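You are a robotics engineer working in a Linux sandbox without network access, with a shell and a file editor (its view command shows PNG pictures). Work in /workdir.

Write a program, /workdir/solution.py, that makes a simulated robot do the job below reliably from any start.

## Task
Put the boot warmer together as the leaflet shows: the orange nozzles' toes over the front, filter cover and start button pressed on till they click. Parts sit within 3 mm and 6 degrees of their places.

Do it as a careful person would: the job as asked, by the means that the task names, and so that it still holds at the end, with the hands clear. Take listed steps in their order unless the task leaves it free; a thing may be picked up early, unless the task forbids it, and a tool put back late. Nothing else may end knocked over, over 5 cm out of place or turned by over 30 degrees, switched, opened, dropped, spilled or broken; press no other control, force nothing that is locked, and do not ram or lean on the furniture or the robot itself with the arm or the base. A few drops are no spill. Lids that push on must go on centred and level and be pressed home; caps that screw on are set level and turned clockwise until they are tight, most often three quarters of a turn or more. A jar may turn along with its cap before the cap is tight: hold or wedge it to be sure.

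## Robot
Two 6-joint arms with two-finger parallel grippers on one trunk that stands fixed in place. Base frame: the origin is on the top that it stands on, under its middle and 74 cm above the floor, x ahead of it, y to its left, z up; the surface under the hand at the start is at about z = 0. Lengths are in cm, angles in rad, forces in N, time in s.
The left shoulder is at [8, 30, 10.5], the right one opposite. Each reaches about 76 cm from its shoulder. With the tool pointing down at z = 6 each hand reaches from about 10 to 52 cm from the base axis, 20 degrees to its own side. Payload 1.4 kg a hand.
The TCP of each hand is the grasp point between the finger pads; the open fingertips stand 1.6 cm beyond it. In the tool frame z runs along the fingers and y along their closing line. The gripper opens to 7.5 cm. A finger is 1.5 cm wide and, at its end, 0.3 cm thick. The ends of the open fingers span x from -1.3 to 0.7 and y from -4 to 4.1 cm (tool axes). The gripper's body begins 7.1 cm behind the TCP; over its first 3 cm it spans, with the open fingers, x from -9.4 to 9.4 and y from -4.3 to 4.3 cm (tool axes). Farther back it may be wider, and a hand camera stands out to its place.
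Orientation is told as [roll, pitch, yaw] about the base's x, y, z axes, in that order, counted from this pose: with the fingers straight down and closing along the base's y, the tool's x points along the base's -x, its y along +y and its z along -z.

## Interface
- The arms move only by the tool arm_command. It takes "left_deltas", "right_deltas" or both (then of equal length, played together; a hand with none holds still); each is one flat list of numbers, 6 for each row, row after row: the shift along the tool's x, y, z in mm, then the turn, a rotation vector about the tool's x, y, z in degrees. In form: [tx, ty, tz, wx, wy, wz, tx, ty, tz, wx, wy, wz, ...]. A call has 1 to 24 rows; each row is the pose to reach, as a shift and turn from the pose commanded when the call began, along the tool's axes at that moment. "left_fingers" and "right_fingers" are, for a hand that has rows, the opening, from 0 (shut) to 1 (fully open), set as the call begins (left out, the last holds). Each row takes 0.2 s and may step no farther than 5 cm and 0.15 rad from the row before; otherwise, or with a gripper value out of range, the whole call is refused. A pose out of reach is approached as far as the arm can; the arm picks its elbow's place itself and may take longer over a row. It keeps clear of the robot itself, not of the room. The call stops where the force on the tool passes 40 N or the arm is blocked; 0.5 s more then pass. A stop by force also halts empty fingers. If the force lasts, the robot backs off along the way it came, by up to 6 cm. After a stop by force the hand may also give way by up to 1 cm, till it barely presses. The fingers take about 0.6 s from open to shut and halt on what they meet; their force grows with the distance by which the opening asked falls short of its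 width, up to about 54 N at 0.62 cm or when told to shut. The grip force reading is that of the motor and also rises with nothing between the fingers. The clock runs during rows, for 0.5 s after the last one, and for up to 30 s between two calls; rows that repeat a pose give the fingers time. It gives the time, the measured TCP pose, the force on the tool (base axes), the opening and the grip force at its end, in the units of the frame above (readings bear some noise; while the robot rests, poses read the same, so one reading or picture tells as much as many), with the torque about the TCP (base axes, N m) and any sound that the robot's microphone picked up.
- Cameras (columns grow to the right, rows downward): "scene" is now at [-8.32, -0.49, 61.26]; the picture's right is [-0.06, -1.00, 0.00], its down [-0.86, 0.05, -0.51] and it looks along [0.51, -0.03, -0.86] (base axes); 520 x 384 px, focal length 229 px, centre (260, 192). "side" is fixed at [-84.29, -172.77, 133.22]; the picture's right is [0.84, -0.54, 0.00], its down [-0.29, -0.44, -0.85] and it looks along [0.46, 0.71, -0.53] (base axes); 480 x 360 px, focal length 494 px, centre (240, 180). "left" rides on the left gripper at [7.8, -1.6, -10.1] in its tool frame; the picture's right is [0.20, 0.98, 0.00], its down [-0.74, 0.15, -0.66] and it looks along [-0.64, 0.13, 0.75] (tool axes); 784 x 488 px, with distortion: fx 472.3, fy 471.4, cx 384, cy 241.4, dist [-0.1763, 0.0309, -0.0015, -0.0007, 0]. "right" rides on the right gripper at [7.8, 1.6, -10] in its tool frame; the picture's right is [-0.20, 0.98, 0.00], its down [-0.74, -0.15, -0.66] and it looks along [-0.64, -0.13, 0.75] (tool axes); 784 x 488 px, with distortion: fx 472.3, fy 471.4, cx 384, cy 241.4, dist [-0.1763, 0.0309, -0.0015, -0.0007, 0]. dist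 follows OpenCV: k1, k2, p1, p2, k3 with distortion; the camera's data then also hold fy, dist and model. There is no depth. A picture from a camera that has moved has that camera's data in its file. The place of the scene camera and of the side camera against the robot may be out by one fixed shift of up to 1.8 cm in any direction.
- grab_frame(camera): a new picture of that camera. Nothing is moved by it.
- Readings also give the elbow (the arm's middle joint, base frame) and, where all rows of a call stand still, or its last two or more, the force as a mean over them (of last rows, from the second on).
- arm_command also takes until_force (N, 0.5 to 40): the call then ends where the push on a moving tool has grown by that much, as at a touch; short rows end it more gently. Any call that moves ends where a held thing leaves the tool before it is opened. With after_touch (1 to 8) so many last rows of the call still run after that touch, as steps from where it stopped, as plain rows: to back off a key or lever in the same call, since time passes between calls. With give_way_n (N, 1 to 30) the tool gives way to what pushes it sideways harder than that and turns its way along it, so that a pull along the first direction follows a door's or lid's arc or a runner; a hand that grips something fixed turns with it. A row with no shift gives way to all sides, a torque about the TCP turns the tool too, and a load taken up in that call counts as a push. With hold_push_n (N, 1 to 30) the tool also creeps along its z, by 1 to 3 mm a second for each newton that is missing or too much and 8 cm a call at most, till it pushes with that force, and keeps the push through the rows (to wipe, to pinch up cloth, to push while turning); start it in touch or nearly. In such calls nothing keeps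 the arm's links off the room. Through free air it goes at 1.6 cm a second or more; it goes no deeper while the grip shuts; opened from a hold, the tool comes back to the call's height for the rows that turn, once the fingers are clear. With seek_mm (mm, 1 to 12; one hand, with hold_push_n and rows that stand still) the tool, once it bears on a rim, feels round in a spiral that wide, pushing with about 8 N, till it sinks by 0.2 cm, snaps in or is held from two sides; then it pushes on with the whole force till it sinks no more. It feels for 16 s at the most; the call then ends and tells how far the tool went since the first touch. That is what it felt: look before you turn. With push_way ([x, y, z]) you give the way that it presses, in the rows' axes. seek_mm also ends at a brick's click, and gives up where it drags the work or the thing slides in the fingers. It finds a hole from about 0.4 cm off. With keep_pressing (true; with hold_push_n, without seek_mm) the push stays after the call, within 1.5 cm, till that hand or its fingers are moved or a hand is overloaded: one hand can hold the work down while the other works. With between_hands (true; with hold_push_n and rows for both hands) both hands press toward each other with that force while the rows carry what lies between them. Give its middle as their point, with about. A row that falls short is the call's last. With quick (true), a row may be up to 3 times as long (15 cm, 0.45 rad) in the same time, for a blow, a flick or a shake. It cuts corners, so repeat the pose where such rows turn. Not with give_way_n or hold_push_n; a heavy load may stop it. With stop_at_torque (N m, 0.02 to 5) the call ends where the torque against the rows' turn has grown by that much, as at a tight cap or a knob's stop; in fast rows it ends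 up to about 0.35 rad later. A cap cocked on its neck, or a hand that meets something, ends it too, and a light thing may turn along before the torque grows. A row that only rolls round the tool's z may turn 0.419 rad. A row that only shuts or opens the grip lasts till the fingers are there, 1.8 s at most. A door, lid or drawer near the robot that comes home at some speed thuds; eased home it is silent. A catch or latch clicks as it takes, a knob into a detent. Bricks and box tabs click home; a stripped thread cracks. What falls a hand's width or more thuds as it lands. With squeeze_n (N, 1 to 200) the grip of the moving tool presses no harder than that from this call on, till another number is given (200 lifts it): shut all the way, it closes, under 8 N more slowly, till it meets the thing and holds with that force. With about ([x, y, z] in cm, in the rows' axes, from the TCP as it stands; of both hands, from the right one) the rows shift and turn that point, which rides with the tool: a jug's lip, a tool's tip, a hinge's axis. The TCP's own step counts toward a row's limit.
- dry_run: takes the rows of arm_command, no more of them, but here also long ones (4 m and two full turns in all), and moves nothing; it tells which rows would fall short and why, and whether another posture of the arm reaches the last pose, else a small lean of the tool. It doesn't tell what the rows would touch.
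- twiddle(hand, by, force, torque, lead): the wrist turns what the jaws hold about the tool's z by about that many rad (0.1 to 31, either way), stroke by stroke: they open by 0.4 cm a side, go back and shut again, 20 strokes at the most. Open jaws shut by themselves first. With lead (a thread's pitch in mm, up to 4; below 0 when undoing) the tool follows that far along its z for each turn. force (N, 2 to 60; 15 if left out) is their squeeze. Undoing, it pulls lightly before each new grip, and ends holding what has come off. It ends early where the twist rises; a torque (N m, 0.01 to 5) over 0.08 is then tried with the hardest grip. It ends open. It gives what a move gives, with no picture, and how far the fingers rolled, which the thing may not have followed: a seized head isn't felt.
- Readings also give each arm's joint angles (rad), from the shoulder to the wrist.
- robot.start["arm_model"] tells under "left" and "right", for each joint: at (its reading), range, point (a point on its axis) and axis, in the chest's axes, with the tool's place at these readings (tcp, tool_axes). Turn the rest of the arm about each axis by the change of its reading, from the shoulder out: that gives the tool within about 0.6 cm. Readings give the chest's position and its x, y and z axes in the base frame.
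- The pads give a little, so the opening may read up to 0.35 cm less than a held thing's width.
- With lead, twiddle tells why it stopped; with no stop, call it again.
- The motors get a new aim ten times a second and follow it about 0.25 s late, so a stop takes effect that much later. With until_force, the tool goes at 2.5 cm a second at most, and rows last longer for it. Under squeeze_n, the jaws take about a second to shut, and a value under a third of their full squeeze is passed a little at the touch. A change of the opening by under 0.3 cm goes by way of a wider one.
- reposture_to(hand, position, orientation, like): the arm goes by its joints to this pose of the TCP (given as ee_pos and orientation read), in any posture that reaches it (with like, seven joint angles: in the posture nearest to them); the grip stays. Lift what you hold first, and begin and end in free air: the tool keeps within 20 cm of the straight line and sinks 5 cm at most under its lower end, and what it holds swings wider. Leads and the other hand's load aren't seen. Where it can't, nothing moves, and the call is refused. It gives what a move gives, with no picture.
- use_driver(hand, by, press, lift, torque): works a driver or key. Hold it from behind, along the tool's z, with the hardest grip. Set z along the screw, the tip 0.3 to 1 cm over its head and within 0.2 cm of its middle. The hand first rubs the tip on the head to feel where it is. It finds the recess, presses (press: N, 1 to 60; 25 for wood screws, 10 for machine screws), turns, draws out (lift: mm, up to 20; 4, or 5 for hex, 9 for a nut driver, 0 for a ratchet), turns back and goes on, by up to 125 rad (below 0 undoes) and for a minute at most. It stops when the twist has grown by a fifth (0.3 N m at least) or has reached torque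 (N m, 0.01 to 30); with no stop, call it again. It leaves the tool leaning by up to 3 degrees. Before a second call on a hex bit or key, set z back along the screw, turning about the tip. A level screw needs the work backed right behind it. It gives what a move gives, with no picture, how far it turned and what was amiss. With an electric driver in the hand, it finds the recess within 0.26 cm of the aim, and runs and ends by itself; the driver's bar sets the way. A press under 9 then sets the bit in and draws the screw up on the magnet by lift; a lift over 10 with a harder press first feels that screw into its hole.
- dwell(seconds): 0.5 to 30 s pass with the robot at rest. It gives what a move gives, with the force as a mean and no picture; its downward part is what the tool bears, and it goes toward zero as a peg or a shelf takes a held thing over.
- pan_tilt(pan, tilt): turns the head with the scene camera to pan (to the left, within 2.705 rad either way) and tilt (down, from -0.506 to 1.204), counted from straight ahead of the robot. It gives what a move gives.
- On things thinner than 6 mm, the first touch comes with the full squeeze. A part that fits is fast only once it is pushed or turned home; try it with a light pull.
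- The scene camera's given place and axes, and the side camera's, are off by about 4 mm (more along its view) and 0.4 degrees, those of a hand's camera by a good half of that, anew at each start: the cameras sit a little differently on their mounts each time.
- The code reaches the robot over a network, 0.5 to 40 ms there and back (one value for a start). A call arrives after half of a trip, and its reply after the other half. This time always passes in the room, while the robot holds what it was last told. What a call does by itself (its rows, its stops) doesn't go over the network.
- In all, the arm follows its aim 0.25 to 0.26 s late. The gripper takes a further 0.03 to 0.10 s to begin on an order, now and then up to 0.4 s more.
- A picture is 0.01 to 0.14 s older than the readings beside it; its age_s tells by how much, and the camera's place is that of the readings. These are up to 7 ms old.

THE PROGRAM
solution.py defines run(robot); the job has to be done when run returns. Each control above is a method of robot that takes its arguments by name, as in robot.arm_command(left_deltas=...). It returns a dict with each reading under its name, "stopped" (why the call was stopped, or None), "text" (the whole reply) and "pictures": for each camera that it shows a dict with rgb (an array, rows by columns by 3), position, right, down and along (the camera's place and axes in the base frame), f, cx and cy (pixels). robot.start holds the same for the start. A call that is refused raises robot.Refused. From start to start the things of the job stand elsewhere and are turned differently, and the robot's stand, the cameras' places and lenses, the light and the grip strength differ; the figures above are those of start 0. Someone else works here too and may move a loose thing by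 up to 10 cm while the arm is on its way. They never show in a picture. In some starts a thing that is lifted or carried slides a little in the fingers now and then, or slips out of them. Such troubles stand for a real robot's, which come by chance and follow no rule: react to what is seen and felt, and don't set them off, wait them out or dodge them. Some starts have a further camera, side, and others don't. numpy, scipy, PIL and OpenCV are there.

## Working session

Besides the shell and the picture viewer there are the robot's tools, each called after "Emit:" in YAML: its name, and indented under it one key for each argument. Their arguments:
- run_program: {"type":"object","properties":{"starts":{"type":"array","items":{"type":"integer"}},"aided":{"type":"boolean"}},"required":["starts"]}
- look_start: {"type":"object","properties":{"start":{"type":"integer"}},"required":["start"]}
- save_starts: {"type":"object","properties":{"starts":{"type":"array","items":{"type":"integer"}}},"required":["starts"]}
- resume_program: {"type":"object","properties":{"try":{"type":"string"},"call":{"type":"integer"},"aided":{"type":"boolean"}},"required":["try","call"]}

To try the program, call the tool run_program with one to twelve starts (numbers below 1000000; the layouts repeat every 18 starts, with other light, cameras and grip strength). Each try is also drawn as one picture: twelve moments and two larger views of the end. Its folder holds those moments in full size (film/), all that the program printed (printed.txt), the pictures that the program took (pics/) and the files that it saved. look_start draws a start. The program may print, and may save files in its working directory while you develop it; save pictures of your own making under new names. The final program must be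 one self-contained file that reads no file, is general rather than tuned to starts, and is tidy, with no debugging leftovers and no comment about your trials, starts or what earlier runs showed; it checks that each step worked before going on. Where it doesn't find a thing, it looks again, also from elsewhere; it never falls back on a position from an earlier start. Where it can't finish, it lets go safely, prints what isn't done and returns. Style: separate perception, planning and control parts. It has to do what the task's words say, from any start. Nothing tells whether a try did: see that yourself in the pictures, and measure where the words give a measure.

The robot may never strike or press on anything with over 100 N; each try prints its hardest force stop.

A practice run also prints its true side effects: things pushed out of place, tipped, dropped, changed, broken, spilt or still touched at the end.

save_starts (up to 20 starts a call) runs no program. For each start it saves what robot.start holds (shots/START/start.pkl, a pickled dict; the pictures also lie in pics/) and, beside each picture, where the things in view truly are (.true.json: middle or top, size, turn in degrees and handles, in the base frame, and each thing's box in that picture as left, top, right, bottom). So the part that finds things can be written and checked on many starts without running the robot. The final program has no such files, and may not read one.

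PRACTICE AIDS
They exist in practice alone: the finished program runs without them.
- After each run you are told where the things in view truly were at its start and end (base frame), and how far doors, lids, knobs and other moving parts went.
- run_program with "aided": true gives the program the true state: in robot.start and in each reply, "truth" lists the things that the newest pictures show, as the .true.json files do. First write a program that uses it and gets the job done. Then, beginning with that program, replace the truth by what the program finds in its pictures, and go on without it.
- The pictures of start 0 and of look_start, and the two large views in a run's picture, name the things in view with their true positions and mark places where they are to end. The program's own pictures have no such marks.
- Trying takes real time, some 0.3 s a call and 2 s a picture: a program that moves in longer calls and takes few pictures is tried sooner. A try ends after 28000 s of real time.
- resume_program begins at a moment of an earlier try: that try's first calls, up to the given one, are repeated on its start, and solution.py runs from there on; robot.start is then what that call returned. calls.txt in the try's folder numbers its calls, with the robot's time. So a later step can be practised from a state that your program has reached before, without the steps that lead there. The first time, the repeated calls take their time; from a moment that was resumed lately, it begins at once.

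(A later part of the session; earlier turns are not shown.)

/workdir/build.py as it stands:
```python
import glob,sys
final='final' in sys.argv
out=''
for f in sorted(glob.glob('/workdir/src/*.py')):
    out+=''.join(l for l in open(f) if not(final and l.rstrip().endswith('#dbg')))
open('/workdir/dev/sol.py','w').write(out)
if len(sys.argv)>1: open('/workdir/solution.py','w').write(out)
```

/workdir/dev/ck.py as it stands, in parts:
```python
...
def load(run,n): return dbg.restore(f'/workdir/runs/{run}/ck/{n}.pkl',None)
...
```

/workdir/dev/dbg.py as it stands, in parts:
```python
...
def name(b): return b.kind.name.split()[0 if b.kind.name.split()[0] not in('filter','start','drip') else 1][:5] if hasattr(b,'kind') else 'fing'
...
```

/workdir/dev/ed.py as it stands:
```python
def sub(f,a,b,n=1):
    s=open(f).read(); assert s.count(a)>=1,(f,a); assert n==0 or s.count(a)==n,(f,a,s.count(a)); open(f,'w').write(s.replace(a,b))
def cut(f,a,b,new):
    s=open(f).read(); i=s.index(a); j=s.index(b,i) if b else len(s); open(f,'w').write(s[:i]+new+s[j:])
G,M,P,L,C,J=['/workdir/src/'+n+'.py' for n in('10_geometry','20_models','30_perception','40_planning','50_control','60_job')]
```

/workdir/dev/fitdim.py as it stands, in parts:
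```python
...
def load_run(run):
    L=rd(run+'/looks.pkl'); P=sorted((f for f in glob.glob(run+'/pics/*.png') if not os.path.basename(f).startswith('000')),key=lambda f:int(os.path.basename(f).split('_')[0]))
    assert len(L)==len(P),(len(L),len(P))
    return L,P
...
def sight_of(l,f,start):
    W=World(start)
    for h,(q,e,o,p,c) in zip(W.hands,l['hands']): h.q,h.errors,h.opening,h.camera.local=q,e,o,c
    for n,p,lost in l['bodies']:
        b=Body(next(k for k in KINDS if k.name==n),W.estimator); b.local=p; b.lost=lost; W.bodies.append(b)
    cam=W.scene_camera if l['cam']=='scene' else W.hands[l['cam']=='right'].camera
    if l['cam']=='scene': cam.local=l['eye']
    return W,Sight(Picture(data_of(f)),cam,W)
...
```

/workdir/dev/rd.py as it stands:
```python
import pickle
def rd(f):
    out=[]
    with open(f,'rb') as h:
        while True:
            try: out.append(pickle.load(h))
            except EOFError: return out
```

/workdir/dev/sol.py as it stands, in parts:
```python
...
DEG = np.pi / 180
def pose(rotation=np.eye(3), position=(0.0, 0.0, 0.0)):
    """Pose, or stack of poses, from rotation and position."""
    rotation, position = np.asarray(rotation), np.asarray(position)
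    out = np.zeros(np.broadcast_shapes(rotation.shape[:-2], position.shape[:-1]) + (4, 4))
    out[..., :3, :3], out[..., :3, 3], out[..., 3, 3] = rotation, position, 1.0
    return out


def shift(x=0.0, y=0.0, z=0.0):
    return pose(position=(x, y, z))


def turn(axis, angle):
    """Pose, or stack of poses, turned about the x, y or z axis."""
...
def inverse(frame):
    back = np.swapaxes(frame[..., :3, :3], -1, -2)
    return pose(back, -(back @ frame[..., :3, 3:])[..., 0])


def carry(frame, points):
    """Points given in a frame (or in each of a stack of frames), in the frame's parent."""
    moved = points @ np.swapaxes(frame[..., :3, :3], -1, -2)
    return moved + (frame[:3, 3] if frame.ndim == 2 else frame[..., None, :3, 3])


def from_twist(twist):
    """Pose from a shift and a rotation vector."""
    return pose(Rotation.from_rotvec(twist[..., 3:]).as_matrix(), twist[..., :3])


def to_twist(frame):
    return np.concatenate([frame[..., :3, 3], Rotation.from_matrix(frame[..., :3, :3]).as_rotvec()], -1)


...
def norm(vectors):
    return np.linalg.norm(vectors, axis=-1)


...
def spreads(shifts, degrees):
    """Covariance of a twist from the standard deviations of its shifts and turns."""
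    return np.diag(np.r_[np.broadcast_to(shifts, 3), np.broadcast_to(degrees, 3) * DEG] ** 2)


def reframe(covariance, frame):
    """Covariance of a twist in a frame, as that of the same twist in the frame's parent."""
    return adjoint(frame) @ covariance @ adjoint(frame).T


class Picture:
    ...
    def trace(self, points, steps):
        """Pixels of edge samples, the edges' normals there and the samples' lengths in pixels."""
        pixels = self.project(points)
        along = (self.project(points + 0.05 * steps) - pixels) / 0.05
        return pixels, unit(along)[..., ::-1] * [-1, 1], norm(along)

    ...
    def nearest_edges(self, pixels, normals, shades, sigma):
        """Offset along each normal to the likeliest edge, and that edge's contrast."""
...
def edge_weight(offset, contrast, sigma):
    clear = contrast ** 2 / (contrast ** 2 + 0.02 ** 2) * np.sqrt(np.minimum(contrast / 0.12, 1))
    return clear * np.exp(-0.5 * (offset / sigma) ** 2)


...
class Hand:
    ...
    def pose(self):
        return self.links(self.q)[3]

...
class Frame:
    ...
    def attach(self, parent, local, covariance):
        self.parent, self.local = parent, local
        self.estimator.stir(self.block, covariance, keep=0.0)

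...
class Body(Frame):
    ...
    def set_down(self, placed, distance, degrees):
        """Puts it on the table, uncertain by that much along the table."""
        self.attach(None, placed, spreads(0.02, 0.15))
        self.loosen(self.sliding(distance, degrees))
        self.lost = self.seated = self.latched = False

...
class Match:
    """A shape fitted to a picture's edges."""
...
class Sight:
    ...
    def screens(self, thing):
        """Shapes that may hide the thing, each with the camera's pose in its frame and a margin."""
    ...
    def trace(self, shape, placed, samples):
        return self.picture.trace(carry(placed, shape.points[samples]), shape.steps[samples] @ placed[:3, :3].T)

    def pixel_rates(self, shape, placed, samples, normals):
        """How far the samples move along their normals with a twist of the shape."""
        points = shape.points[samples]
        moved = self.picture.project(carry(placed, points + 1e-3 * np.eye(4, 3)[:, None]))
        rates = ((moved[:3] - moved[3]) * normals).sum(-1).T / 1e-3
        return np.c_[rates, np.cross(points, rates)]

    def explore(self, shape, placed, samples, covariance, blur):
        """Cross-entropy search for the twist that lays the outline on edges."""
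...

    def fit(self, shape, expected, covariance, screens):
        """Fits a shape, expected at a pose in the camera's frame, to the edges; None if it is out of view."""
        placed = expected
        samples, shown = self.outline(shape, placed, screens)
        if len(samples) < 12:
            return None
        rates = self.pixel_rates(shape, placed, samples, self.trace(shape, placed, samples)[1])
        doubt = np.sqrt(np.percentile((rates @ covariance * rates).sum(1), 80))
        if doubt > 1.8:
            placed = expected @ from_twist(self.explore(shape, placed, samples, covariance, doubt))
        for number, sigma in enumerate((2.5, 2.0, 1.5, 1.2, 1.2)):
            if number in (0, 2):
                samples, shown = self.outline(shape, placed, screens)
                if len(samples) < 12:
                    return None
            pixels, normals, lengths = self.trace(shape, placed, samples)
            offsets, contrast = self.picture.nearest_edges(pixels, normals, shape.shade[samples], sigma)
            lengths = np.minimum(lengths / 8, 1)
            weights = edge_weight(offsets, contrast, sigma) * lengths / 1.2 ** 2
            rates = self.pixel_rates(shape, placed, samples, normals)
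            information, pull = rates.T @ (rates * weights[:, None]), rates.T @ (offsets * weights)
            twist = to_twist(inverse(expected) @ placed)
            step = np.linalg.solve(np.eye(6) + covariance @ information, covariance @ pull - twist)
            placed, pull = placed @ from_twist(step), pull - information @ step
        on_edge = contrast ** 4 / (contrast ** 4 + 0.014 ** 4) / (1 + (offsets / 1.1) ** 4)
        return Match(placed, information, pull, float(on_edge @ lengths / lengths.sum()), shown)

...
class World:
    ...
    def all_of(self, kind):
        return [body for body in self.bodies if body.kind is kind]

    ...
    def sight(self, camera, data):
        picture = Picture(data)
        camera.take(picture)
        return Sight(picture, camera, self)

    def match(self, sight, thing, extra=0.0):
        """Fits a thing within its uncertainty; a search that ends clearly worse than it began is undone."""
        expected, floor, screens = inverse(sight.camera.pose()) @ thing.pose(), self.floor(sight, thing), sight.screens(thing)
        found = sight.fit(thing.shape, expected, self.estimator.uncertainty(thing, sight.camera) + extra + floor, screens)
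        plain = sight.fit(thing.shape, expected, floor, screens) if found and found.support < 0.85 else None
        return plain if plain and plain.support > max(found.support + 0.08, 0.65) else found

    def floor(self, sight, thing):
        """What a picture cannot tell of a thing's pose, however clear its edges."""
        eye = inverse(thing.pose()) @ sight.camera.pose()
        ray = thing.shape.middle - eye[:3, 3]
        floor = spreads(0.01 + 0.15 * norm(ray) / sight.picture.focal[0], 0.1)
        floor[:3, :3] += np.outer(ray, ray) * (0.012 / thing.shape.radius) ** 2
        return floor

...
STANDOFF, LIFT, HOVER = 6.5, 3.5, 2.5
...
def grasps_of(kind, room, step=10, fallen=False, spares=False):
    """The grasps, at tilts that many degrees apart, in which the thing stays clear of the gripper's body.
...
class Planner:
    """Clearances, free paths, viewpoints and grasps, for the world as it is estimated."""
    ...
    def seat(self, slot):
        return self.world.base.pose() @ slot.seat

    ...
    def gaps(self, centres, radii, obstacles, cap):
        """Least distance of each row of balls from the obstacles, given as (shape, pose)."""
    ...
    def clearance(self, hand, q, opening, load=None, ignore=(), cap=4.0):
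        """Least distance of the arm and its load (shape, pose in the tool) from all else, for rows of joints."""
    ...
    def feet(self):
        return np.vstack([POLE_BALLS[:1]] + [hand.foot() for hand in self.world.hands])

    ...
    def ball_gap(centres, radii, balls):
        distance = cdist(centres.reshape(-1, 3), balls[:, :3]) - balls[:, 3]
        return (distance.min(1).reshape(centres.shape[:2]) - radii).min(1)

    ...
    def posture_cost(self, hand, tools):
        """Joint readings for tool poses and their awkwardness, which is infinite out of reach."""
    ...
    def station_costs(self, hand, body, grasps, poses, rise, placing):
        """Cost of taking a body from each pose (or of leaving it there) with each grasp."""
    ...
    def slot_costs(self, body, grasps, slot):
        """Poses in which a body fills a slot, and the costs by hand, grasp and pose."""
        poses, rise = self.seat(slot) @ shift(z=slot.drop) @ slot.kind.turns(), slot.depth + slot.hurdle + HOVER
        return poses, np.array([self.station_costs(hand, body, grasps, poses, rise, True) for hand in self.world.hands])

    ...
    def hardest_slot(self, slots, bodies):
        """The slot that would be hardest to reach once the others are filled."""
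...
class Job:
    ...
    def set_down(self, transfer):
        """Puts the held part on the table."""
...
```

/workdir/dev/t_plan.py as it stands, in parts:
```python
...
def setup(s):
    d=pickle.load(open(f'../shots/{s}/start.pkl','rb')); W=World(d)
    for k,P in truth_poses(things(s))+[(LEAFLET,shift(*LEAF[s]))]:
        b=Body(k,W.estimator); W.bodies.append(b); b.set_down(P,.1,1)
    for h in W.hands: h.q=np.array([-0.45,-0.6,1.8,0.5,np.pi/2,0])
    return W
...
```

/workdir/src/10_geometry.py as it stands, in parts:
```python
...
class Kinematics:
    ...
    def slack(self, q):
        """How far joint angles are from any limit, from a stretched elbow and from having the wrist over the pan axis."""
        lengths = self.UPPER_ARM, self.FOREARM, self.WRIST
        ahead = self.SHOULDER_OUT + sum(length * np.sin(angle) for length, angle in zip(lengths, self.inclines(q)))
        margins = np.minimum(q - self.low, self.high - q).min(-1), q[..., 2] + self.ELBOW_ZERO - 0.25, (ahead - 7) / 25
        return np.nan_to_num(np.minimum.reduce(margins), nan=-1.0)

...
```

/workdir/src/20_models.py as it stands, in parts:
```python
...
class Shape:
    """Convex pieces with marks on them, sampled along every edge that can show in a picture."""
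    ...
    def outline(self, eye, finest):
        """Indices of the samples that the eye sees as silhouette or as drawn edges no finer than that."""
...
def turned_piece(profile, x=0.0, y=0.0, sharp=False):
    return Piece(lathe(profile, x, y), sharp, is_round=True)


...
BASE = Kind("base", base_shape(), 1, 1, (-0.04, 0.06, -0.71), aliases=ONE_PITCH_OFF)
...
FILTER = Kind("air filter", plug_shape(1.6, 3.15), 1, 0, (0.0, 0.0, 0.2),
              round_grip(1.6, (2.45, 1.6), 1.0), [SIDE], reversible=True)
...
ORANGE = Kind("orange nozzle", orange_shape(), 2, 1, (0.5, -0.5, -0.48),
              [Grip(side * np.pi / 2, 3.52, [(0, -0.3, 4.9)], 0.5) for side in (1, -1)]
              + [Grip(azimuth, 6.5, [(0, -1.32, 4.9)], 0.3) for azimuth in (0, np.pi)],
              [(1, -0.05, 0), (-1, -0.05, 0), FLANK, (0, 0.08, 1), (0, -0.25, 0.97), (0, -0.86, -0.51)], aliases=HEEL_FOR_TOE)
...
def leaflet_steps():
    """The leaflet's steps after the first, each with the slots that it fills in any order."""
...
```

View /workdir/v/m.png

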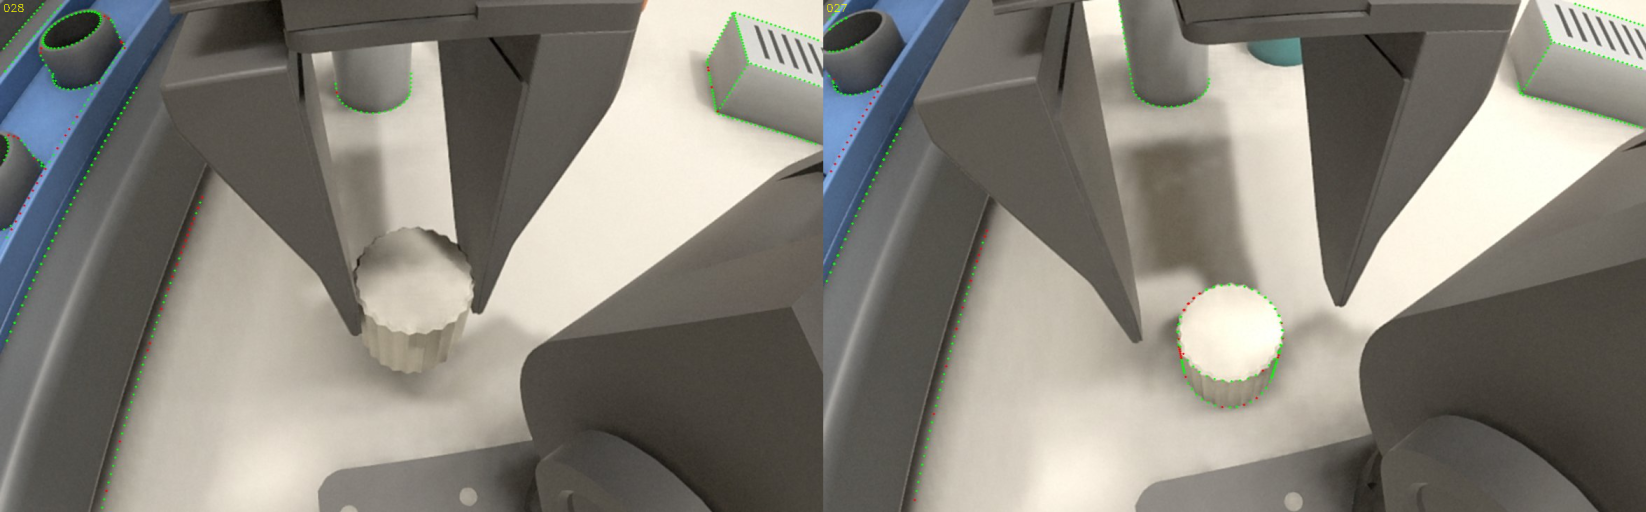

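```bash
cd /workdir/dev && cat fitdim.py | head -40; cat ck.py; sed -n '34,49p' dbg.py
```

```text
"""fit shape parameters on stored looks"""
import sys,os,json,glob; sys.path.insert(0,'/workdir/dev'); os.environ['NOSAVE']='1'
import numpy as np, pickle, cv2, sol, dbg
from sol import *
from rd import rd
from PIL import Image
np.set_printoptions(suppress=True,linewidth=200,precision=3)
def load_run(run):
    L=rd(run+'/looks.pkl'); P=sorted((f for f in glob.glob(run+'/pics/*.png') if not os.path.basename(f).startswith('000')),key=lambda f:int(os.path.basename(f).split('_')[0]))
    assert len(L)==len(P),(len(L),len(P))
    return L,P
def data_of(f):
    d=json.load(open(f[:-4]+'.json')); d['rgb']=np.array(Image.open(f).convert('RGB')); return d
def sight_of(l,f,start):
    W=World(start)
    for h,(q,e,o,p,c) in zip(W.hands,l['hands']): h.q,h.errors,h.opening,h.camera.local=q,e,o,c
    for n,p,lost in l['bodies']:
        b=Body(next(k for k in KINDS if k.name==n),W.estimator); b.local=p; b.lost=lost; W.bodies.append(b)
    cam=W.scene_camera if l['cam']=='scene' else W.hands[l['cam']=='right'].camera
    if l['cam']=='scene': cam.local=l['eye']
    return W,Sight(Picture(data_of(f)),cam,W)
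def resid(s,shape,placed,screens,cov=spreads(0.15,1.0)):
    m=s.fit(shape,placed,cov,screens)
    if m is None: return None,None,None
    sm,_=s.outline(shape,m.pose,screens); u,n,L=s.trace(shape,m.pose,sm); o,c=s.picture.nearest_edges(u,n,shape.shade[sm],1.5)
    return m,(np.minimum(o*o,2.0**2)*(c>0.014)+4*(c<=0.014))@L/L.sum(),(sm,u,n,o,c)
import os; os.environ['NOSAVE']='1'
import sol,dbg,pickle,cv2,numpy as np,time,sys
from sol import *
dbg.G.update(vars(sol)); dbg.LOG[0]=open('/dev/null','w')
def load(run,n): return dbg.restore(f'/workdir/runs/{run}/ck/{n}.pkl',None)
def show(W):
    for b in W.bodies: print(b.kind.name,np.round(b.middle(),1),round(np.degrees(lean_of(b.pose()))),'lost'*bool(b.lost),'seated'*b.seated,end='; ')
    print([np.round(h.column()[0,:3],1) for h in W.hands])
def looked(job,sight):
    W=job.world; out=[]
    T=ST['truth']
    if isinstance(T,dict): T=T.get('things')
    for t in T or []:
        c=[b for b in W.bodies if b.kind.name==NAME.get(t['name'])]
        if c:
            b=min(c,key=lambda b:np.linalg.norm(b.middle()-t['centre'])); d=b.middle()-t['centre']
            if b.parent in W.hands or b.kind.name=='base' or np.linalg.norm(d)>1.5: out.append(f"{name(b)}{np.round(d,2)}t{t.get('tilt')}/{np.degrees(np.arccos(min(1,b.pose()[2,2]))):.1f}")
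    for b in W.bodies:
        if b.lost: SEEN[id(b)]=True; out.append('LOST:'+name(b))
    log(f"#{ST['calls']} LOOK {ST['n']} {sight.camera.name}",' '.join(TRACK),'| err' if out else '',*out); TRACK.clear()
    if SAVE:
        os.makedirs('ov',exist_ok=True); cv2.imwrite(f"ov/{ST['n']:03d}.jpg",overlay(sight,scale=2 if sight.camera.name=='scene' else 1.5),[1,85])
        with open('looks.pkl','ab') as f: pickle.dump(dict(n=ST['n'],call=ST['calls'],cam=sight.camera.name,eye=sight.camera.pose(),truth=T,bodies=[(b.kind.name,b.pose(),b.lost) for b in W.bodies],hands=[(h.q.copy(),h.errors.copy(),h.opening,h.pose(),h.camera.local) for h in W.hands]),f)
    ST['n']+=1
```

```bash
cd /workdir/dev && cat > t_conv.py <<'EOF'
"""convergence of the fit for a held part right after the lift: t_conv.py KIND word runs"""
from fitdim import *
import gc
dbg.LOG[0]=open('/dev/null','w')
start=pickle.load(open('/workdir/shots/0/start.pkl','rb'))
def cases(K,runs):
    for run in sorted(sum((glob.glob('/workdir/runs/'+a) for a in runs),[])):
        L,Pp=load_run(run); prev=False
        for l,f in zip(L,Pp):
            if l['cam']=='scene': continue
            h=l['hands'][l['cam']=='right']
            i=[i for i,(n,p,lost) in enumerate(l['bodies']) if n==K.name and norm(carry(p,K.shape.middle)-h[3][:3,3])<2.8 and h[2]<K.grips[0].width+0.2]
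            if i:
                W,s=sight_of(l,f,start); b=W.bodies[i[0]]; b.lost=False; W.hands[l['cam']=='right'].held=b
                yield run[-12:],l['n'],W,s,b,inverse(h[3])@b.pose(); break
def trial(K,runs,variants,n=8):
    tot={k:[] for k in variants}
    for run,nn,W,s,b,local in cases(K,runs):
        P0=inverse(s.camera.pose())@b.pose(); sc=s.screens(b); cov=reframe(spreads((0.34,0.1,0.34),(1.5,3.5,1.5)),inverse(local)); rng=np.random.default_rng(1)
        fl=W.floor(s,b)
        ms=[s.fit(K.shape,P0@from_twist(rng.multivariate_normal(np.zeros(6),0.3*cov,method='eigh')*(k>0)),cov if k%2 else fl*9,sc) for k in range(10)]
        best=max(ms,key=lambda m:m.support); row=[]
        starts=[best.pose@from_twist(rng.multivariate_normal(np.zeros(6),0.3*cov,method='eigh')) for _ in range(n)]
        for k,fn in variants.items():
            r=[fn(s,P,cov+fl,sc,fl) for P in starts]; ok=[norm(carry(m.pose,K.shape.middle)-carry(best.pose,K.shape.middle))<0.2 for m in r]
            tot[k]+=[(o,m.support) for o,m in zip(ok,r)]; row.append(f'{k} {sum(ok)}/{min(m.support for m in r):.2f}')
        print(run,nn,round(best.support,2),*row,flush=True); gc.collect()
    for k,v in tot.items(): v=np.array(v); print(k,'conv',v[:,0].mean().round(3),'sup<.55',(v[:,1]<0.55).mean().round(3),'mean',v[:,1].mean().round(3))
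EOF
cat > /tmp/c1.py <<'EOF'
from t_conv import *
old=Shape([turned_piece([(1.59,0),(1.59,3.03)],sharp=True)],gap=0.2)
old2=Shape([turned_piece([(1.59,0.05),(1.59,3.1)],sharp=True)],gap=0.2)
trial(FILTER,['034_start22*','036*'],dict(new=lambda s,P,c,sc,fl:s.fit(FILTER.shape,P,c,sc),old=lambda s,P,c,sc,fl:s.fit(old,P,c,sc),old2=lambda s,P,c,sc,fl:s.fit(old2,P,c,sc)))
EOF
time PYTHONPATH=.:$PYTHONPATH python3 /tmp/c1.py
```

```text
034_start220 17 0.87 new 8/0.77 old 8/0.73 old2 8/0.74
034_start221 18 0.9 new 8/0.89 old 8/0.85 old2 8/0.84
034_start222 17 0.84 new 0/0.52 old 5/0.53 old2 7/0.58
034_start223 17 0.83 new 8/0.78 old 8/0.73 old2 8/0.76
034_start224 18 0.83 new 6/0.52 old 4/0.51 old2 4/0.51
034_start225 17 0.78 new 6/0.39 old 8/0.77 old2 8/0.77
034_start226 20 0.92 new 8/0.92 old 8/0.76 old2 8/0.78
036_start227 28 0.92 new 8/0.92 old 8/0.85 old2 8/0.83
036_start228 19 0.81 new 8/0.79 old 8/0.78 old2 8/0.78
036_start229 22 0.83 new 8/0.81 old 8/0.78 old2 8/0.80
036_start230 28 0.8 new 6/0.40 old 8/0.76 old2 8/0.76
036_start231 28 0.87 new 8/0.85 old 8/0.85 old2 8/0.85
036_start232 30 0.85 new 8/0.84 old 8/0.80 old2 8/0.81
036_start233 17 0.9 new 8/0.90 old 8/0.73 old2 8/0.75
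036_start234 28 0.86 new 8/0.85 old 8/0.81 old2 8/0.83
036_start235 18 0.84 new 8/0.83 old 8/0.79 old2 8/0.81
036_start236 28 0.81 new 8/0.80 old 8/0.78 old2 8/0.78
036_start237 35 0.81 new 8/0.80 old 8/0.77 old2 8/0.77
036_start238 17 0.89 new 8/0.88 old 8/0.73 old2 8/0.73
new conv 0.908 sup<.55 0.086 mean 0.812
old conv 0.954 sup<.55 0.033 mean 0.804
old2 conv 0.967 sup<.55 0.026 mean 0.808
real	0m31.858s
user	0m31.445s
sys	0m0.317s
```

```bash
cd /workdir/dev && cat > /tmp/c2.py <<'EOF'
from t_conv import *
def slide(s,shape,expected,covariance,screens,sigmas):
    placed=expected
    for number, sigma in enumerate(sigmas):
        if number in (0, len(sigmas)-3):
            samples, shown = s.outline(shape, placed, screens)
        pixels, normals, lengths = s.trace(shape, placed, samples)
        offsets, contrast = s.picture.nearest_edges(pixels, normals, shape.shade[samples], sigma)
        lengths = np.minimum(lengths / 8, 1)
        weights = edge_weight(offsets, contrast, sigma) * lengths / 1.2 ** 2
        rates = s.pixel_rates(shape, placed, samples, normals)
        information, pull = rates.T @ (rates * weights[:, None]), rates.T @ (offsets * weights)
        twist = to_twist(inverse(expected) @ placed)
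        step = np.linalg.solve(np.eye(6) + covariance @ information, covariance @ pull - twist)
        placed, pull = placed @ from_twist(step), pull - information @ step
    on_edge = contrast ** 4 / (contrast ** 4 + 0.014 ** 4) / (1 + (offsets / 1.1) ** 4)
    return Match(placed, information, pull, float(on_edge @ lengths / lengths.sum()), shown)
K=vars(sol)[sys.argv[1]]; sh=K.shape
base=(2.5,2,1.5,1.2,1.2)
def cur(s,P,c,sc,fl):
    f=s.fit(sh,P,c,sc); p=s.fit(sh,P,fl,sc); return p if p.support>max(f.support+0.08,0.65) else f
def both(s,P,c,sc,fl):
    f=s.fit(sh,P,c,sc); p=slide(s,sh,P,c,sc,(8,8,6,6,4,3)+base); return p if p.support>max(f.support+0.08,0.65) else f
def after(s,P,c,sc,fl):
    f=cur(s,P,c,sc,fl); p=slide(s,sh,f.pose,c,sc,(8,8,6,6,4,3)+base); return p if p.support>max(f.support+0.08,0.65) else f
import io,contextlib
buf=io.StringIO()
with contextlib.redirect_stdout(buf):
    trial(K,['034_start22*','036*'],dict(cur=cur,ann=lambda s,P,c,sc,fl:slide(s,sh,P,c,sc,(8,8,6,6,4,3)+base),both=both,after=after),n=6)
print(K.name); print('\n'.join(buf.getvalue().splitlines()[-4:]))
EOF
(for k in FILTER COVER BLACK BUTTON; do PYTHONPATH=.:$PYTHONPATH python3 /tmp/c2.py $k; done > /tmp/c2a.txt 2>&1 &  for k in CEDAR ORANGE GREY TEAL; do PYTHONPATH=.:$PYTHONPATH python3 /tmp/c2.py $k; done > /tmp/c2b.txt 2>&1; wait); cat /tmp/c2a.txt /tmp/c2b.txt
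```

```text
air filter
cur conv 0.921 sup<.55 0.079 mean 0.812
ann conv 0.991 sup<.55 0.026 mean 0.834
both conv 0.991 sup<.55 0.009 mean 0.847
after conv 0.974 sup<.55 0.035 mean 0.834
filter cover
cur conv 0.912 sup<.55 0.105 mean 0.793
ann conv 0.772 sup<.55 0.167 mean 0.756
both conv 0.965 sup<.55 0.035 mean 0.817
after conv 0.904 sup<.55 0.114 mean 0.788
black tube
cur conv 1.0 sup<.55 0.0 mean 0.888
ann conv 0.886 sup<.55 0.0 mean 0.856
both conv 1.0 sup<.55 0.0 mean 0.893
after conv 1.0 sup<.55 0.0 mean 0.909
start button
cur conv 0.982 sup<.55 0.009 mean 0.976
ann conv 0.956 sup<.55 0.035 mean 0.966
both conv 0.982 sup<.55 0.009 mean 0.977
after conv 0.982 sup<.55 0.009 mean 0.978
cedar cartridge
cur conv 1.0 sup<.55 0.0 mean 0.984
ann conv 0.974 sup<.55 0.0 mean 0.964
both conv 1.0 sup<.55 0.0 mean 0.984
after conv 1.0 sup<.55 0.0 mean 0.984
orange nozzle
cur conv 0.965 sup<.55 0.0 mean 0.906
ann conv 0.974 sup<.55 0.009 mean 0.901
both conv 0.991 sup<.55 0.0 mean 0.914
after conv 1.0 sup<.55 0.0 mean 0.911
grey tube
cur conv 1.0 sup<.55 0.0 mean 0.85
ann conv 0.991 sup<.55 0.009 mean 0.84
both conv 1.0 sup<.55 0.0 mean 0.851
after conv 1.0 sup<.55 0.0 mean 0.85
teal nozzle
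cur conv 1.0 sup<.55 0.0 mean 0.974
ann conv 0.974 sup<.55 0.026 mean 0.958
both conv 1.0 sup<.55 0.0 mean 0.974
after conv 1.0 sup<.55 0.0 mean 0.974
```

```bash
cd /workdir/dev && python3 - <<'EOF'
from ed import *
sub(P,'''    def fit(self, shape, expected, covariance, screens):
        """Fits a shape, expected at a pose in the camera's frame, to the edges; None if it is out of view."""
        placed = expected
''','''    def fit(self, shape, expected, covariance, screens, creep=False):
        """Fits a shape, expected at a pose in the camera's frame, to the edges; None if it is out of view.

        It gets near them by a random search, or else it creeps toward the nearest ones.
        """
        placed, sigmas = expected, [2.5, 2.0, 1.5, 1.2, 1.2]
''')
sub(P,'''        if doubt > 1.8:
            placed = expected @ from_twist(self.explore(shape, placed, samples, covariance, doubt))
        for number, sigma in enumerate((2.5, 2.0, 1.5, 1.2, 1.2)):
            if number in (0, 2):
''','''        if creep:
            sigmas = [sigma for sigma in (8, 8, 6, 6, 4, 3) if sigma < doubt] + sigmas
        elif doubt > 1.8:
            placed = expected @ from_twist(self.explore(shape, placed, samples, covariance, doubt))
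        for number, sigma in enumerate(sigmas):
            if number in (0, len(sigmas) - 3):
''')
cut(P,'''        """Fits a thing within its uncertainty; a search''','''    def floor(self''','''        """Fits a thing within its uncertainty; a search that ends poorly gives way to a clearly better, plainer fit."""
        expected, floor, screens = inverse(sight.camera.pose()) @ thing.pose(), self.floor(sight, thing), sight.screens(thing)
        uncertainty = self.estimator.uncertainty(thing, sight.camera) + extra + floor
        best = sight.fit(thing.shape, expected, uncertainty, screens)
        for enough, covariance, creep in ((0.85, floor, False), (self.GOOD_SUPPORT, uncertainty, True)):
            plain = sight.fit(thing.shape, expected, covariance, screens, creep) if best and best.support < enough else None
            if plain and plain.support > max(best.support + 0.08, 0.65) and plain.shown > 0.6 * best.shown:
                best = plain
        return best

''')
EOF
cd .. && python3 build.py && cd dev && cat > /tmp/c3.py <<'EOF'
from t_conv import *
K=vars(sol)[sys.argv[1]]; sh=K.shape
def new(s,P,c,sc,fl):
    best=s.fit(sh,P,c,sc)
    for enough,cov,creep in ((0.85,fl,False),(0.72,c,True)):
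        p=s.fit(sh,P,cov,sc,creep) if best.support<enough else None
        if p and p.support>max(best.support+0.08,0.65) and p.shown>0.6*best.shown: best=p
    return best
import io,contextlib
buf=io.StringIO()
with contextlib.redirect_stdout(buf):
    trial(K,['034_start22*','036*'],dict(new=new),n=6)
print(K.name,buf.getvalue().splitlines()[-1])
EOF
(for k in FILTER COVER; do PYTHONPATH=.:$PYTHONPATH python3 /tmp/c3.py $k; done > /tmp/c2a.txt 2>&1 &  for k in ORANGE BUTTON; do PYTHONPATH=.:$PYTHONPATH python3 /tmp/c3.py $k; done > /tmp/c2b.txt 2>&1; wait); cat /tmp/c2a.txt /tmp/c2b.txt
```

```text
air filter new conv 0.991 sup<.55 0.009 mean 0.843
filter cover new conv 0.974 sup<.55 0.035 mean 0.82
orange nozzle new conv 0.965 sup<.55 0.0 mean 0.906
start button new conv 0.982 sup<.55 0.009 mean 0.976
```

```bash
cd /workdir/dev; ls -t t_*.py | head -40 | tr '\n' ' '; grep -l "ORANGE" t_*.py | tr '\n' ' '; cat t_base.py; cat t_plan.py | head -60
```

```text
t_conv.py t_collect2.py t_refit.py t_collect.py t_orange2.py t_orange.py t_room.py t_base.py t_fing.py t_x.py t_moved.py t_moves.py t_sec.py t_y.py t_var.py t_bias.py t_dim.py t_crop.py t_hd.py t_alias.py t_sup.py t_ins.py t_onb.py t_air.py t_conf.py t_fall.py t_a.py t_col.py t_off.py t_slip.py t_det.py t_p10.py t_p9.py t_p8.py t_btn.py t_lag.py t_p2.py t_p3.py t_plan.py t_b.py t_bias.py t_det.py t_orange.py t_p10.py t_p2.py t_p8.py t_p9.py t_var.py from t_moved import *
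rng=np.random.default_rng(int(sys.argv[1])); n=bad=0
for i in range(int(sys.argv[2])):
    s=i%18; W=setup(s); PL=Planner(W); m=W.base
    for _ in range(200):
        a,d=rng.uniform(0,7),rng.uniform(5,10)
        P=shift(d*np.cos(a),d*np.sin(a))@m.pose()@turn('z',rng.normal(0,.07)); sk=carry(P,m.shape.skin)
        if gap(W,m,P)>1 and PL.ball_gap(sk[None],0.,PL.feet())[0]>0 and sk[:,0].max()<64 and sk[:,0].min()>0: break
    else: continue
    m.set_down(P,.1,1); out=[]; n+=1
    for step in leaflet_steps():
        slots=list(step)
        while slots:
            bodies=[b for b in W.bodies if b.parent is None and any(b.kind is sl.kind for sl in slots)]
            sl=PL.hardest_slot(slots,bodies); b=next(b for b in bodies if b.kind is sl.kind)
            if not np.isfinite(PL.slot_costs(b,grasps_of(sl.kind,2.2,10),sl)[1].min()) and not np.isfinite(PL.slot_costs(b,grasps_of(sl.kind,1.1,5),sl)[1].min()):
                out.append(sl.kind.name[:4]+('(spare ok)' if np.isfinite(PL.slot_costs(b,grasps_of(sl.kind,1.1,10,spares=True),sl)[1].min()) else ''))
            b.attach(m,sl.seat,np.eye(6)); slots.remove(sl)
    if out: bad+=1; print(s,m.middle()[:2].round(),np.degrees(yaw_of(m.pose())).round(),out,flush=True)
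print(bad,'of',n)
from t_det import *
LEAF={0:(55,-12),1:(55,10),2:(55,7),3:(55,3),4:(55,3),5:(56,-14),6:(54,-20),7:(56,7),8:(54,-4),9:(50,-15),10:(54,20),11:(56,-6),12:(55,16),13:(51,-6),14:(49,-7),15:(55,-11),16:(56,-25),17:(55,-9)}
def park(h): return np.array([-0.45*h.kinematics.sense*(-1 if h.name=='left' else 1)*1,-0.6,1.8,0.5,np.pi/2,0])
def setup(s):
    d=pickle.load(open(f'../shots/{s}/start.pkl','rb')); W=World(d)
    for k,P in truth_poses(things(s))+[(LEAFLET,shift(*LEAF[s]))]:
        b=Body(k,W.estimator); W.bodies.append(b); b.set_down(P,.1,1)
    for h in W.hands: h.q=np.array([-0.45,-0.6,1.8,0.5,np.pi/2,0])
    return W
if __name__=='__main__':
  for s in map(int,sys.argv[1:]):
    W=setup(s); PL=Planner(W); out=[]; t0=time.time(); tp=0
    if len(W.bodies)<17: print('only',len(W.bodies))
    for step in leaflet_steps():
        slots=list(step)
        while slots:
            bodies=[b for b in W.bodies if b.parent is None and any(b.kind is sl.kind for sl in slots)]
            if not all(any(b.kind is sl.kind for b in bodies) for sl in slots): out.append('NOPART'); break
            slot=PL.hardest_slot(slots,bodies)
            T=PL.transfer([b for b in bodies if b.kind is slot.kind],slot,lambda *a:0)
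            if T is None: out.append(f'FAIL-{slot.kind.name}'); slots.remove(slot); continue
            h=T.hand; t=time.time(); q0=h.q; h.opening=T.grasp.wide; flag=''
            p=PL.path(h,h.joints(T.pick_pose()@shift(z=-STANDOFF))); flag+='' if p else '!A'
            h.q=h.joints(shift(z=LIFT)@T.pick_pose()); h.held=T.body; h.opening=T.grasp.width; T.body.attach(h,inverse(T.grasp.tool),np.eye(6))
            p=PL.path(h,h.joints(shift(z=(slot.depth+HOVER) if T.slot else LIFT)@T.goal@T.grasp.tool)); flag+='' if p else '!B'
            h.held=None; h.opening=T.grasp.loose; base=W.all_of(BASE)[0]
            if T.slot: T.body.attach(base,inverse(base.pose())@T.goal@shift(z=-slot.drop),np.eye(6)); slot.part=T.body; slots.remove(slot)
            else: T.body.set_down(T.goal,.1,1)
            h.q=h.joints(T.goal@T.grasp.tool@shift(z=-STANDOFF)); p=PL.path(h,q0); flag+='' if p else '!C'; h.q=q0; tp+=time.time()-t
            out.append(f"{slot.kind.name[:3]}{'' if T.slot else '>T'}:{h.name[0]}{np.degrees(np.arccos(-T.grasp.tool[2,2])):.0f}/{T.cost:.1f}{flag}")
    print(s,f'{time.time()-t0:.0f}s({tp:.0f})',' '.join(out),flush=True)
```

```bash
cd /workdir/dev && cat t_moved.py | head -30; cat > t_reach.py <<'EOF'
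"""feasibility of the slots over random base poses (no clutter but the leaflet)"""
from t_plan import *
def feasible(W,PL,x,y,yaw,kinds=None):
    m=W.base; m.set_down(shift(x,y)@turn('z',yaw),.1,1); out=[]
    loose=[b for b in W.bodies if b.kind.grips]
    for b in loose: b.set_down(shift(200,0),.1,1)
    for step in leaflet_steps():
        slots=list(step)
        while slots:
            bodies=[b for b in loose if b.parent is None and any(b.kind is sl.kind for sl in slots)]
            check=kinds is None or slots[0].kind in kinds
            sl=PL.hardest_slot(slots,bodies) if check else slots[0]; b=next(b for b in bodies if b.kind is sl.kind)
            if check and not np.isfinite(PL.slot_costs(b,grasps_of(sl.kind,2.2,10),sl)[1].min()) and not np.isfinite(PL.slot_costs(b,grasps_of(sl.kind,1.1,5),sl)[1].min()):
                if not np.isfinite(PL.slot_costs(b,grasps_of(sl.kind,1.1,10,spares=True),sl)[1].min()): out.append((sl.kind.name[:4],PL.seat(sl)[:2,3].round().tolist()))
            b.attach(m,sl.seat,np.eye(6)); slots.remove(sl)
    return out
def poses(seed,n,W,PL):
    rng=np.random.default_rng(seed)
    while n:
        x,y,yaw=rng.uniform(16,40),rng.uniform(-24,20),rng.uniform(-np.pi,np.pi); sk=carry(shift(x,y)@turn('z',yaw),BASE.shape.skin)
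        if PL.ball_gap(sk[None],0.,PL.feet())[0]>0.5 and sk[:,0].max()<51: n-=1; yield x,y,yaw
if __name__=='__main__':
    W=setup(2); PL=Planner(W); bad=0; n=int(sys.argv[2])
    for x,y,yaw in poses(int(sys.argv[1]),n,W,PL):
        out=feasible(W,PL,x,y,yaw)
        if out: bad+=1; print(round(x),round(y),round(np.degrees(yaw)),out,flush=True)
    print(bad,'of',n)
EOF
(timeout 500 python3 t_reach.py 1 80 > /tmp/r1.txt 2>&1 & timeout 500 python3 t_reach.py 2 80 > /tmp/r2.txt 2>&1; wait); cat /tmp/r1.txt /tmp/r2.txt
```

```text
from t_plan import *
def gap(W,b,P):
    g=9
    for o in W.bodies:
        if o is not b and o.parent is None:
            g=min(g,o.shape.distance(carry(inverse(o.pose())@P,b.shape.points[::5])).min(), b.shape.distance(carry(inverse(P)@o.pose(),o.shape.points[::5])).min())
    return g
def trial(s,kind,rng,least=1.0,movebase=False):
    W=setup(s); PL=Planner(W); base=W.base; slot=None
    for step in leaflet_steps():
        if any(sl.kind is kind for sl in step):
            c=[sl for sl in step if sl.kind is kind]; slot=c[rng.integers(len(c))]; break
        for sl in step:
            b=[b for b in W.all_of(sl.kind) if b.parent is None]
            if b: b[0].attach(base,sl.seat,np.eye(6))
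    c=W.all_of(kind); b=c[rng.integers(len(c))]; m=base if movebase else b
    for _ in range(200):
        a,d=rng.uniform(0,7),rng.uniform(5,10)
        P=shift(d*np.cos(a),d*np.sin(a))@m.pose()@turn('z',rng.normal(0,.07))
        sk=carry(P,m.shape.skin)
        if gap(W,m,P)>least and PL.ball_gap(sk[None],0.,PL.feet())[0]>0 and sk[:,0].max()<64 and sk[:,0].min()>0: break
    else: return None
    m.set_down(P,.1,1); out=[]; t0=time.time(); g=gap(W,m,P); gb=base.shape.distance(carry(inverse(base.pose())@b.pose(),b.shape.points[::5])).min()
    for n in range(6):
        T=PL.transfer([b],slot,lambda *a:0) or PL.make_room(b,lambda *a:0)
        if T is None: out.append('FAIL'); break
        out.append(('' if T.body is b else 'room')+f"{T.hand.name[0]}{np.degrees(np.arccos(-T.grasp.tool[2,2])):.0f}w{T.grasp.width:.1f}/{T.cost:.0f}")
        if T.slot: break
        T.body.set_down(T.goal,.1,1)
    else: out.append('LOOP')
21 19 93 [('grey', [16.0, 30.0]), ('oran', [16.0, 30.0])]
21 -22 -81 [('oran', [26.0, -32.0])]
28 15 99 [('oran', [22.0, 25.0])]
21 15 65 [('oran', [22.0, 26.0])]
27 15 41 [('oran', [32.0, 26.0])]
25 19 33 [('oran', [32.0, 28.0])]
23 17 102 [('oran', [17.0, 26.0])]
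29 -24 -127 [('oran', [25.0, -35.0])]
26 19 38 [('oran', [32.0, 29.0])]
```

```bash
cd /workdir/dev && cat > /tmp/why.py <<'EOF'
from t_reach import *
W=setup(2); PL=Planner(W)
cases=[(21,19,93),(21,-22,-81),(28,15,99),(21,15,65),(27,15,41),(25,19,33),(23,17,102),(29,-24,-127),(26,19,38)]
for x,y,a in cases:
    feasible(W,PL,x,y,a*DEG,kinds=[])
    slots=leaflet_steps()[-1]; sl=max(slots,key=lambda s:abs(PL.seat(s)[1,3]))
    b=min(W.all_of(ORANGE),key=lambda b:norm(b.pose()[:3,3]-PL.seat(sl)[:3,3])); b.set_down(shift(200,0),.1,1)
    o=[q for q in W.all_of(ORANGE) if q is not b][0]; o.set_down(shift(200,20),.1,1)
    G=grasps_of(ORANGE,1.1,10); offs=np.arange(-45,46,5)
    poses_=PL.seat(sl)@shift(z=sl.drop)@turn('z',offs*DEG)
    print((x,y,a),PL.seat(sl)[:2,3].round())
    for h in W.hands:
        c=PL.station_costs(h,b,G,poses_,sl.depth+HOVER,True).min(0)
        # kinematics only, at the seat only
        k=np.array([PL.posture_cost(h,poses_@g.tool)[1] for g in G]).min(0)
        print('  ',h.name[0],''.join('#' if np.isfinite(v) else '+' if np.isfinite(u) else '.' for v,u in zip(c,k)))
EOF
PYTHONPATH=.:$PYTHONPATH python3 /tmp/why.py; python3 -c "
import pickle;d=pickle.load(open('../shots/0/start.pkl','rb'));print([j['range'] for j in d['arm_model']['left']['joints']] if 'joints' in d['arm_model']['left'] else d['arm_model']['left'])"
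```

```text
(21, 19, 93) [16. 30.]
   l ...................
   r #+####+++++++######
(21, -22, -81) [ 27. -32.]
   l +++++++++++++++++++
   r +++++++++++++++.+++
(28, 15, 99) [22. 25.]
   l +++++++++++.....+++
   r #######++++++######
(21, 15, 65) [22. 27.]
   l ......++++++++++++.
   r ######+++++++######
(27, 15, 41) [32. 25.]
   l ######++++#########
   r ########+++++######
(25, 19, 33) [32. 28.]
   l ########++++++#####
   r #########++++######
(23, 17, 102) [17. 27.]
   l ...................
   r #######++++++######
(29, -24, -127) [ 26. -35.]
   l +++++++++++++++++++
   r +++++.+++++++++++++
(26, 19, 38) [32. 29.]
   l ########+++++######
   r #######++++++######
{'at': [0.00681, 0.44785, 0.0, 1.32942, 1.38684, 1.56451, 0.00785], 'range': [[-2.58309, 3.01942], [-1.53589, 2.05949], [0.0, 0.0], [0.03491, 3.05433], [-1.53589, 1.53589], [0.03491, 3.10669], [-2.05949, 2.05949]], 'point': [[6.0, 30.0, -4.09], [8.0, 29.98, 0.0], [8.0, 29.98, 0.0], [19.43, 29.91, 23.8], [44.64, 29.73, 24.65], [48.42, 29.71, 17.17], [44.39, 29.72, 13.73]], 'axis': [[0.0, 0.0, -1.0], [0.0068, 1.0, 0.0], [0.0, 0.0, 0.0], [0.0068, 1.0, 0.0], [0.0068, 1.0, 0.0], [0.9997, -0.0068, -0.0225], [0.0225, 0.0061, 0.9997]], 'slides': [False, False, False, False, False, False, False], 'tcp': [39.7, 29.63, 0.73], 'tool_axes': [[-0.9997, -0.001, 0.0225], [-0.0011, 1.0, -0.0061], [-0.0225, -0.0061, -0.9997]]}
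```

```bash
cd /workdir/dev && cat > /tmp/why2.py <<'EOF'
from t_reach import *
W=setup(2); PL=Planner(W)
cases=[(21,19,93),(21,-22,-81),(28,15,99),(21,15,65),(27,15,41),(25,19,33),(29,-24,-127)]
for x,y,a in cases:
    feasible(W,PL,x,y,a*DEG,kinds=[])
    slots=leaflet_steps()[-1]; sl=max(slots,key=lambda s:abs(PL.seat(s)[1,3]))
    for k,b in enumerate(W.all_of(ORANGE)): b.set_down(shift(200,20*k),.1,1)
    G=grasps_of(ORANGE,1.1,5); P0=PL.seat(sl)@shift(z=sl.drop); rise=sl.depth+HOVER
    print((x,y,a),PL.seat(sl)[:2,3].round())
    for h in W.hands:
        rows=[]
        for g in G:
            T=P0@g.tool
            tools=np.array([T@shift(z=-back) for back in (0,STANDOFF/2,STANDOFF)]+[shift(z=z)@T for z in (1.2,rise/2+.6,rise)])
            q,c=PL.posture_cost(h,tools)
            if not np.isfinite(c[0]): continue
            ok=np.isfinite(c); gaps=np.full(6,np.nan); gaps[ok]=PL.clearance(h,q[ok],g.loose+0.4,None,[b],2.5)
            keep=W.bodies; W.bodies=[]; own=PL.clearance(h,q[:1],g.loose+0.4,None,[b],2.5)[0]; W.bodies=keep
            rows.append((gaps[0]+0.01*ok.sum(),round(np.degrees(np.arccos(-T[2,2]))),g.width,'camup' if T[2,0]>0 else 'camdown',gaps.round(1),round(own,1),round(float(h.kinematics.slack(q[0])),2)))
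        rows.sort(key=lambda r:-r[0])
        for r in rows[:2]: print('  ',h.name[0],*r[1:])
EOF
PYTHONPATH=.:$PYTHONPATH python3 /tmp/why2.py; sed -n '/^class Kinematics/,$p' ../src/10_geometry.py
```

```text
(21, 19, 93) [16. 30.]
   r 60 6.5 camdown [0.2 1.8 2.5 nan nan nan] 2.5 0.14
   r 85 6.5 camdown [-0.9 -3.9 -1.2 -0.9 -0.9 -0.3] 2.5 1.03
(21, -22, -81) [ 27. -32.]
   l 90 6.5 camdown [-0.3 -2.4 -0.5 -0.5 -1.2 -1.6] 0.1 0.88
   l 75 6.5 camdown [-0.7 -1.3  0.5 -1.3 -1.9 -2.3] -0.7 0.49
   r 45 3.52 camdown [2.5 2.5 nan 2.5 2.5 2.5] 2.5 0.2
   r 50 3.52 camdown [2.5 2.5 nan 2.5 2.5 2.5] 2.5 0.16
(28, 15, 99) [22. 25.]
   l 50 3.52 camdown [2.5 nan nan 2.5 2.5 nan] 2.5 0.08
   l 45 3.52 camdown [2.5 nan nan 2.5 nan nan] 2.5 0.11
   r 60 6.5 camdown [0.2 1.8 2.5 1.4 nan nan] 2.5 0.29
   r 85 6.5 camdown [-0.9 -3.9 -1.2 -0.9 -0.9 -0.3] 2.5 0.91
(21, 15, 65) [22. 27.]
   l 40 3.52 camdown [2.5 nan nan 2.5 2.5 nan] 2.5 0.08
   l 35 3.52 camdown [2.5 nan nan 2.5 nan nan] 2.5 0.12
   r 55 6.5 camdown [1.3 2.5 2.5 nan nan nan] 2.5 0.13
   r 60 6.5 camdown [0.2 1.8 2.5 1.4 2.5 nan] 2.5 0.44
(27, 15, 41) [32. 25.]
   l 45 3.52 camdown [2.5 2.5 nan 2.5 2.5 2.5] 2.5 0.3
   l 50 3.52 camdown [2.5 2.5 nan 2.5 2.5 2.5] 2.5 0.37
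   r 90 3.52 camdown [2.5 nan nan nan nan nan] 2.5 0.09
   r 85 6.5 camdown [-0.9 -3.9 -1.2 -0.9 -0.9 -0.3] 2.5 0.97
(25, 19, 33) [32. 28.]
   l 50 6.5 camdown [2.5 2.5 nan 2.5 2.5 2.5] 2.5 0.37
   l 65 3.52 camdown [2.5 nan nan 2.5 nan nan] 2.5 0.12
   r 90 3.52 camdown [2.5 2.5 2.5 2.5 nan nan] 2.5 0.17
   r 85 6.5 camdown [-0.9 -3.9 -1.2 -0.9 -0.9 -0.3] 2.5 0.7
(29, -24, -127) [ 26. -35.]
   l 90 3.52 camdown [-2.4 -0.3 -1.9 -3.3 -4.3  nan] -2.4 0.34
   l 85 3.52 camdown [-2.8 -0.8 -1.5  nan  nan  nan] -2.8 0.14
   r 45 3.52 camdown [2.5 2.5 nan 2.5 2.5 2.5] 2.5 0.21
   r 50 3.52 camdown [2.5 2.5 nan 2.5 2.5 2.5] 2.5 0.17
class Kinematics:
    """One arm as its motors read it: pan, shoulder, elbow, wrist pitch, wrist yaw, roll."""

    SHOULDER_OUT, UPPER_ARM, FOREARM, WRIST, HAND, TCP_OFFSET = 2.0, 26.40, 25.22, 7.39, 16.63, 4.40
    ELBOW_ZERO = -0.2402
    JOINTS = [0, 1, 3, 4, 5, 6]

    def __init__(self, model, chest):
        self.origin = np.array([*model["point"][0][:2], model["point"][1][2]]) + chest
        self.sense = np.sign(model["axis"][0][2])
        self.low, self.high = np.array(model["range"])[self.JOINTS].T

    def links(self, q):
        """Frames of the upper arm, forearm, wrist link and tool; z runs along each link."""
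        pan = pose(position=self.origin) @ turn("z", self.sense * q[..., 0])
        upper = pan @ shift(x=self.SHOULDER_OUT) @ turn("y", q[..., 1])
        fore = upper @ shift(z=self.UPPER_ARM) @ turn("y", q[..., 2] + self.ELBOW_ZERO)
        wrist = fore @ shift(z=self.FOREARM) @ turn("y", q[..., 3] - self.ELBOW_ZERO)
        tool = (wrist @ shift(z=self.WRIST) @ turn("x", self.sense * (q[..., 4] - np.pi / 2))
                @ turn("z", self.sense * q[..., 5]) @ shift(self.TCP_OFFSET, 0, self.HAND))
        return upper, fore, wrist, tool

    def tool(self, q):
        return self.links(q)[3]

    def joints(self, tool, way=1):
        """Joint angles for tool poses, elbow up and wrist ahead of the pan axis (way -1: behind); NaN out of reach."""
        axes = tool[..., :3, :3]
        wrist = tool[..., :3, 3] - axes @ [self.TCP_OFFSET, 0, self.HAND] - self.origin
        pan = np.arctan2(way * wrist[..., 1], way * wrist[..., 0])
        local = turn("z", -pan)[..., :3, :3] @ axes
        side = -np.arcsin(np.clip(local[..., 1, 2], -1, 1))
        pitch = np.arctan2(local[..., 0, 2], local[..., 2, 2]) % (2 * np.pi)
        roll = np.arctan2(local[..., 1, 0], local[..., 1, 1])
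        out = way * norm(wrist[..., :2]) - self.SHOULDER_OUT - self.WRIST * np.sin(pitch)
        rise = wrist[..., 2] - self.WRIST * np.cos(pitch)
        a, b = self.UPPER_ARM, self.FOREARM
        cos_bend = (out ** 2 + rise ** 2 - a * a - b * b) / (2 * a * b)
        bend = np.arccos(np.where(np.abs(cos_bend) < 1, cos_bend, np.nan))
        shoulder = np.arctan2(out, rise) - np.arctan2(b * np.sin(bend), a + b * np.cos(bend))
        elbow = bend - self.ELBOW_ZERO
        return np.stack([self.sense * pan, shoulder, elbow, pitch - shoulder - elbow,
                         np.pi / 2 + self.sense * side, self.sense * roll], -1)

    def inclines(self, q):
        """Angles of the upper arm, the forearm and the wrist link from the vertical."""
        return q[..., 1], q[..., 1] + q[..., 2] + self.ELBOW_ZERO, q[..., 1] + q[..., 2] + q[..., 3]

    def slack(self, q):
        """How far joint angles are from any limit, from a stretched elbow and from having the wrist over the pan axis."""
        lengths = self.UPPER_ARM, self.FOREARM, self.WRIST
        ahead = self.SHOULDER_OUT + sum(length * np.sin(angle) for length, angle in zip(lengths, self.inclines(q)))
        margins = np.minimum(q - self.low, self.high - q).min(-1), q[..., 2] + self.ELBOW_ZERO - 0.25, (ahead - 7) / 25
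        return np.nan_to_num(np.minimum.reduce(margins), nan=-1.0)

    def gravity_torque(self, q):
        """Approximate torque of the arm's weight on each joint, in N m."""
        upper, fore, pitch = self.inclines(q)
        side = q[..., 4] - np.pi / 2
        wrist = (0.82 + 0.43 * np.cos(side)) * np.sin(pitch)
        elbow = wrist + 4.6 * np.sin(fore)
        return np.stack([0 * side, elbow + 7.6 * np.sin(upper), elbow, wrist,
                         0.43 * np.sin(side) * np.cos(pitch), 0 * side], -1)
```

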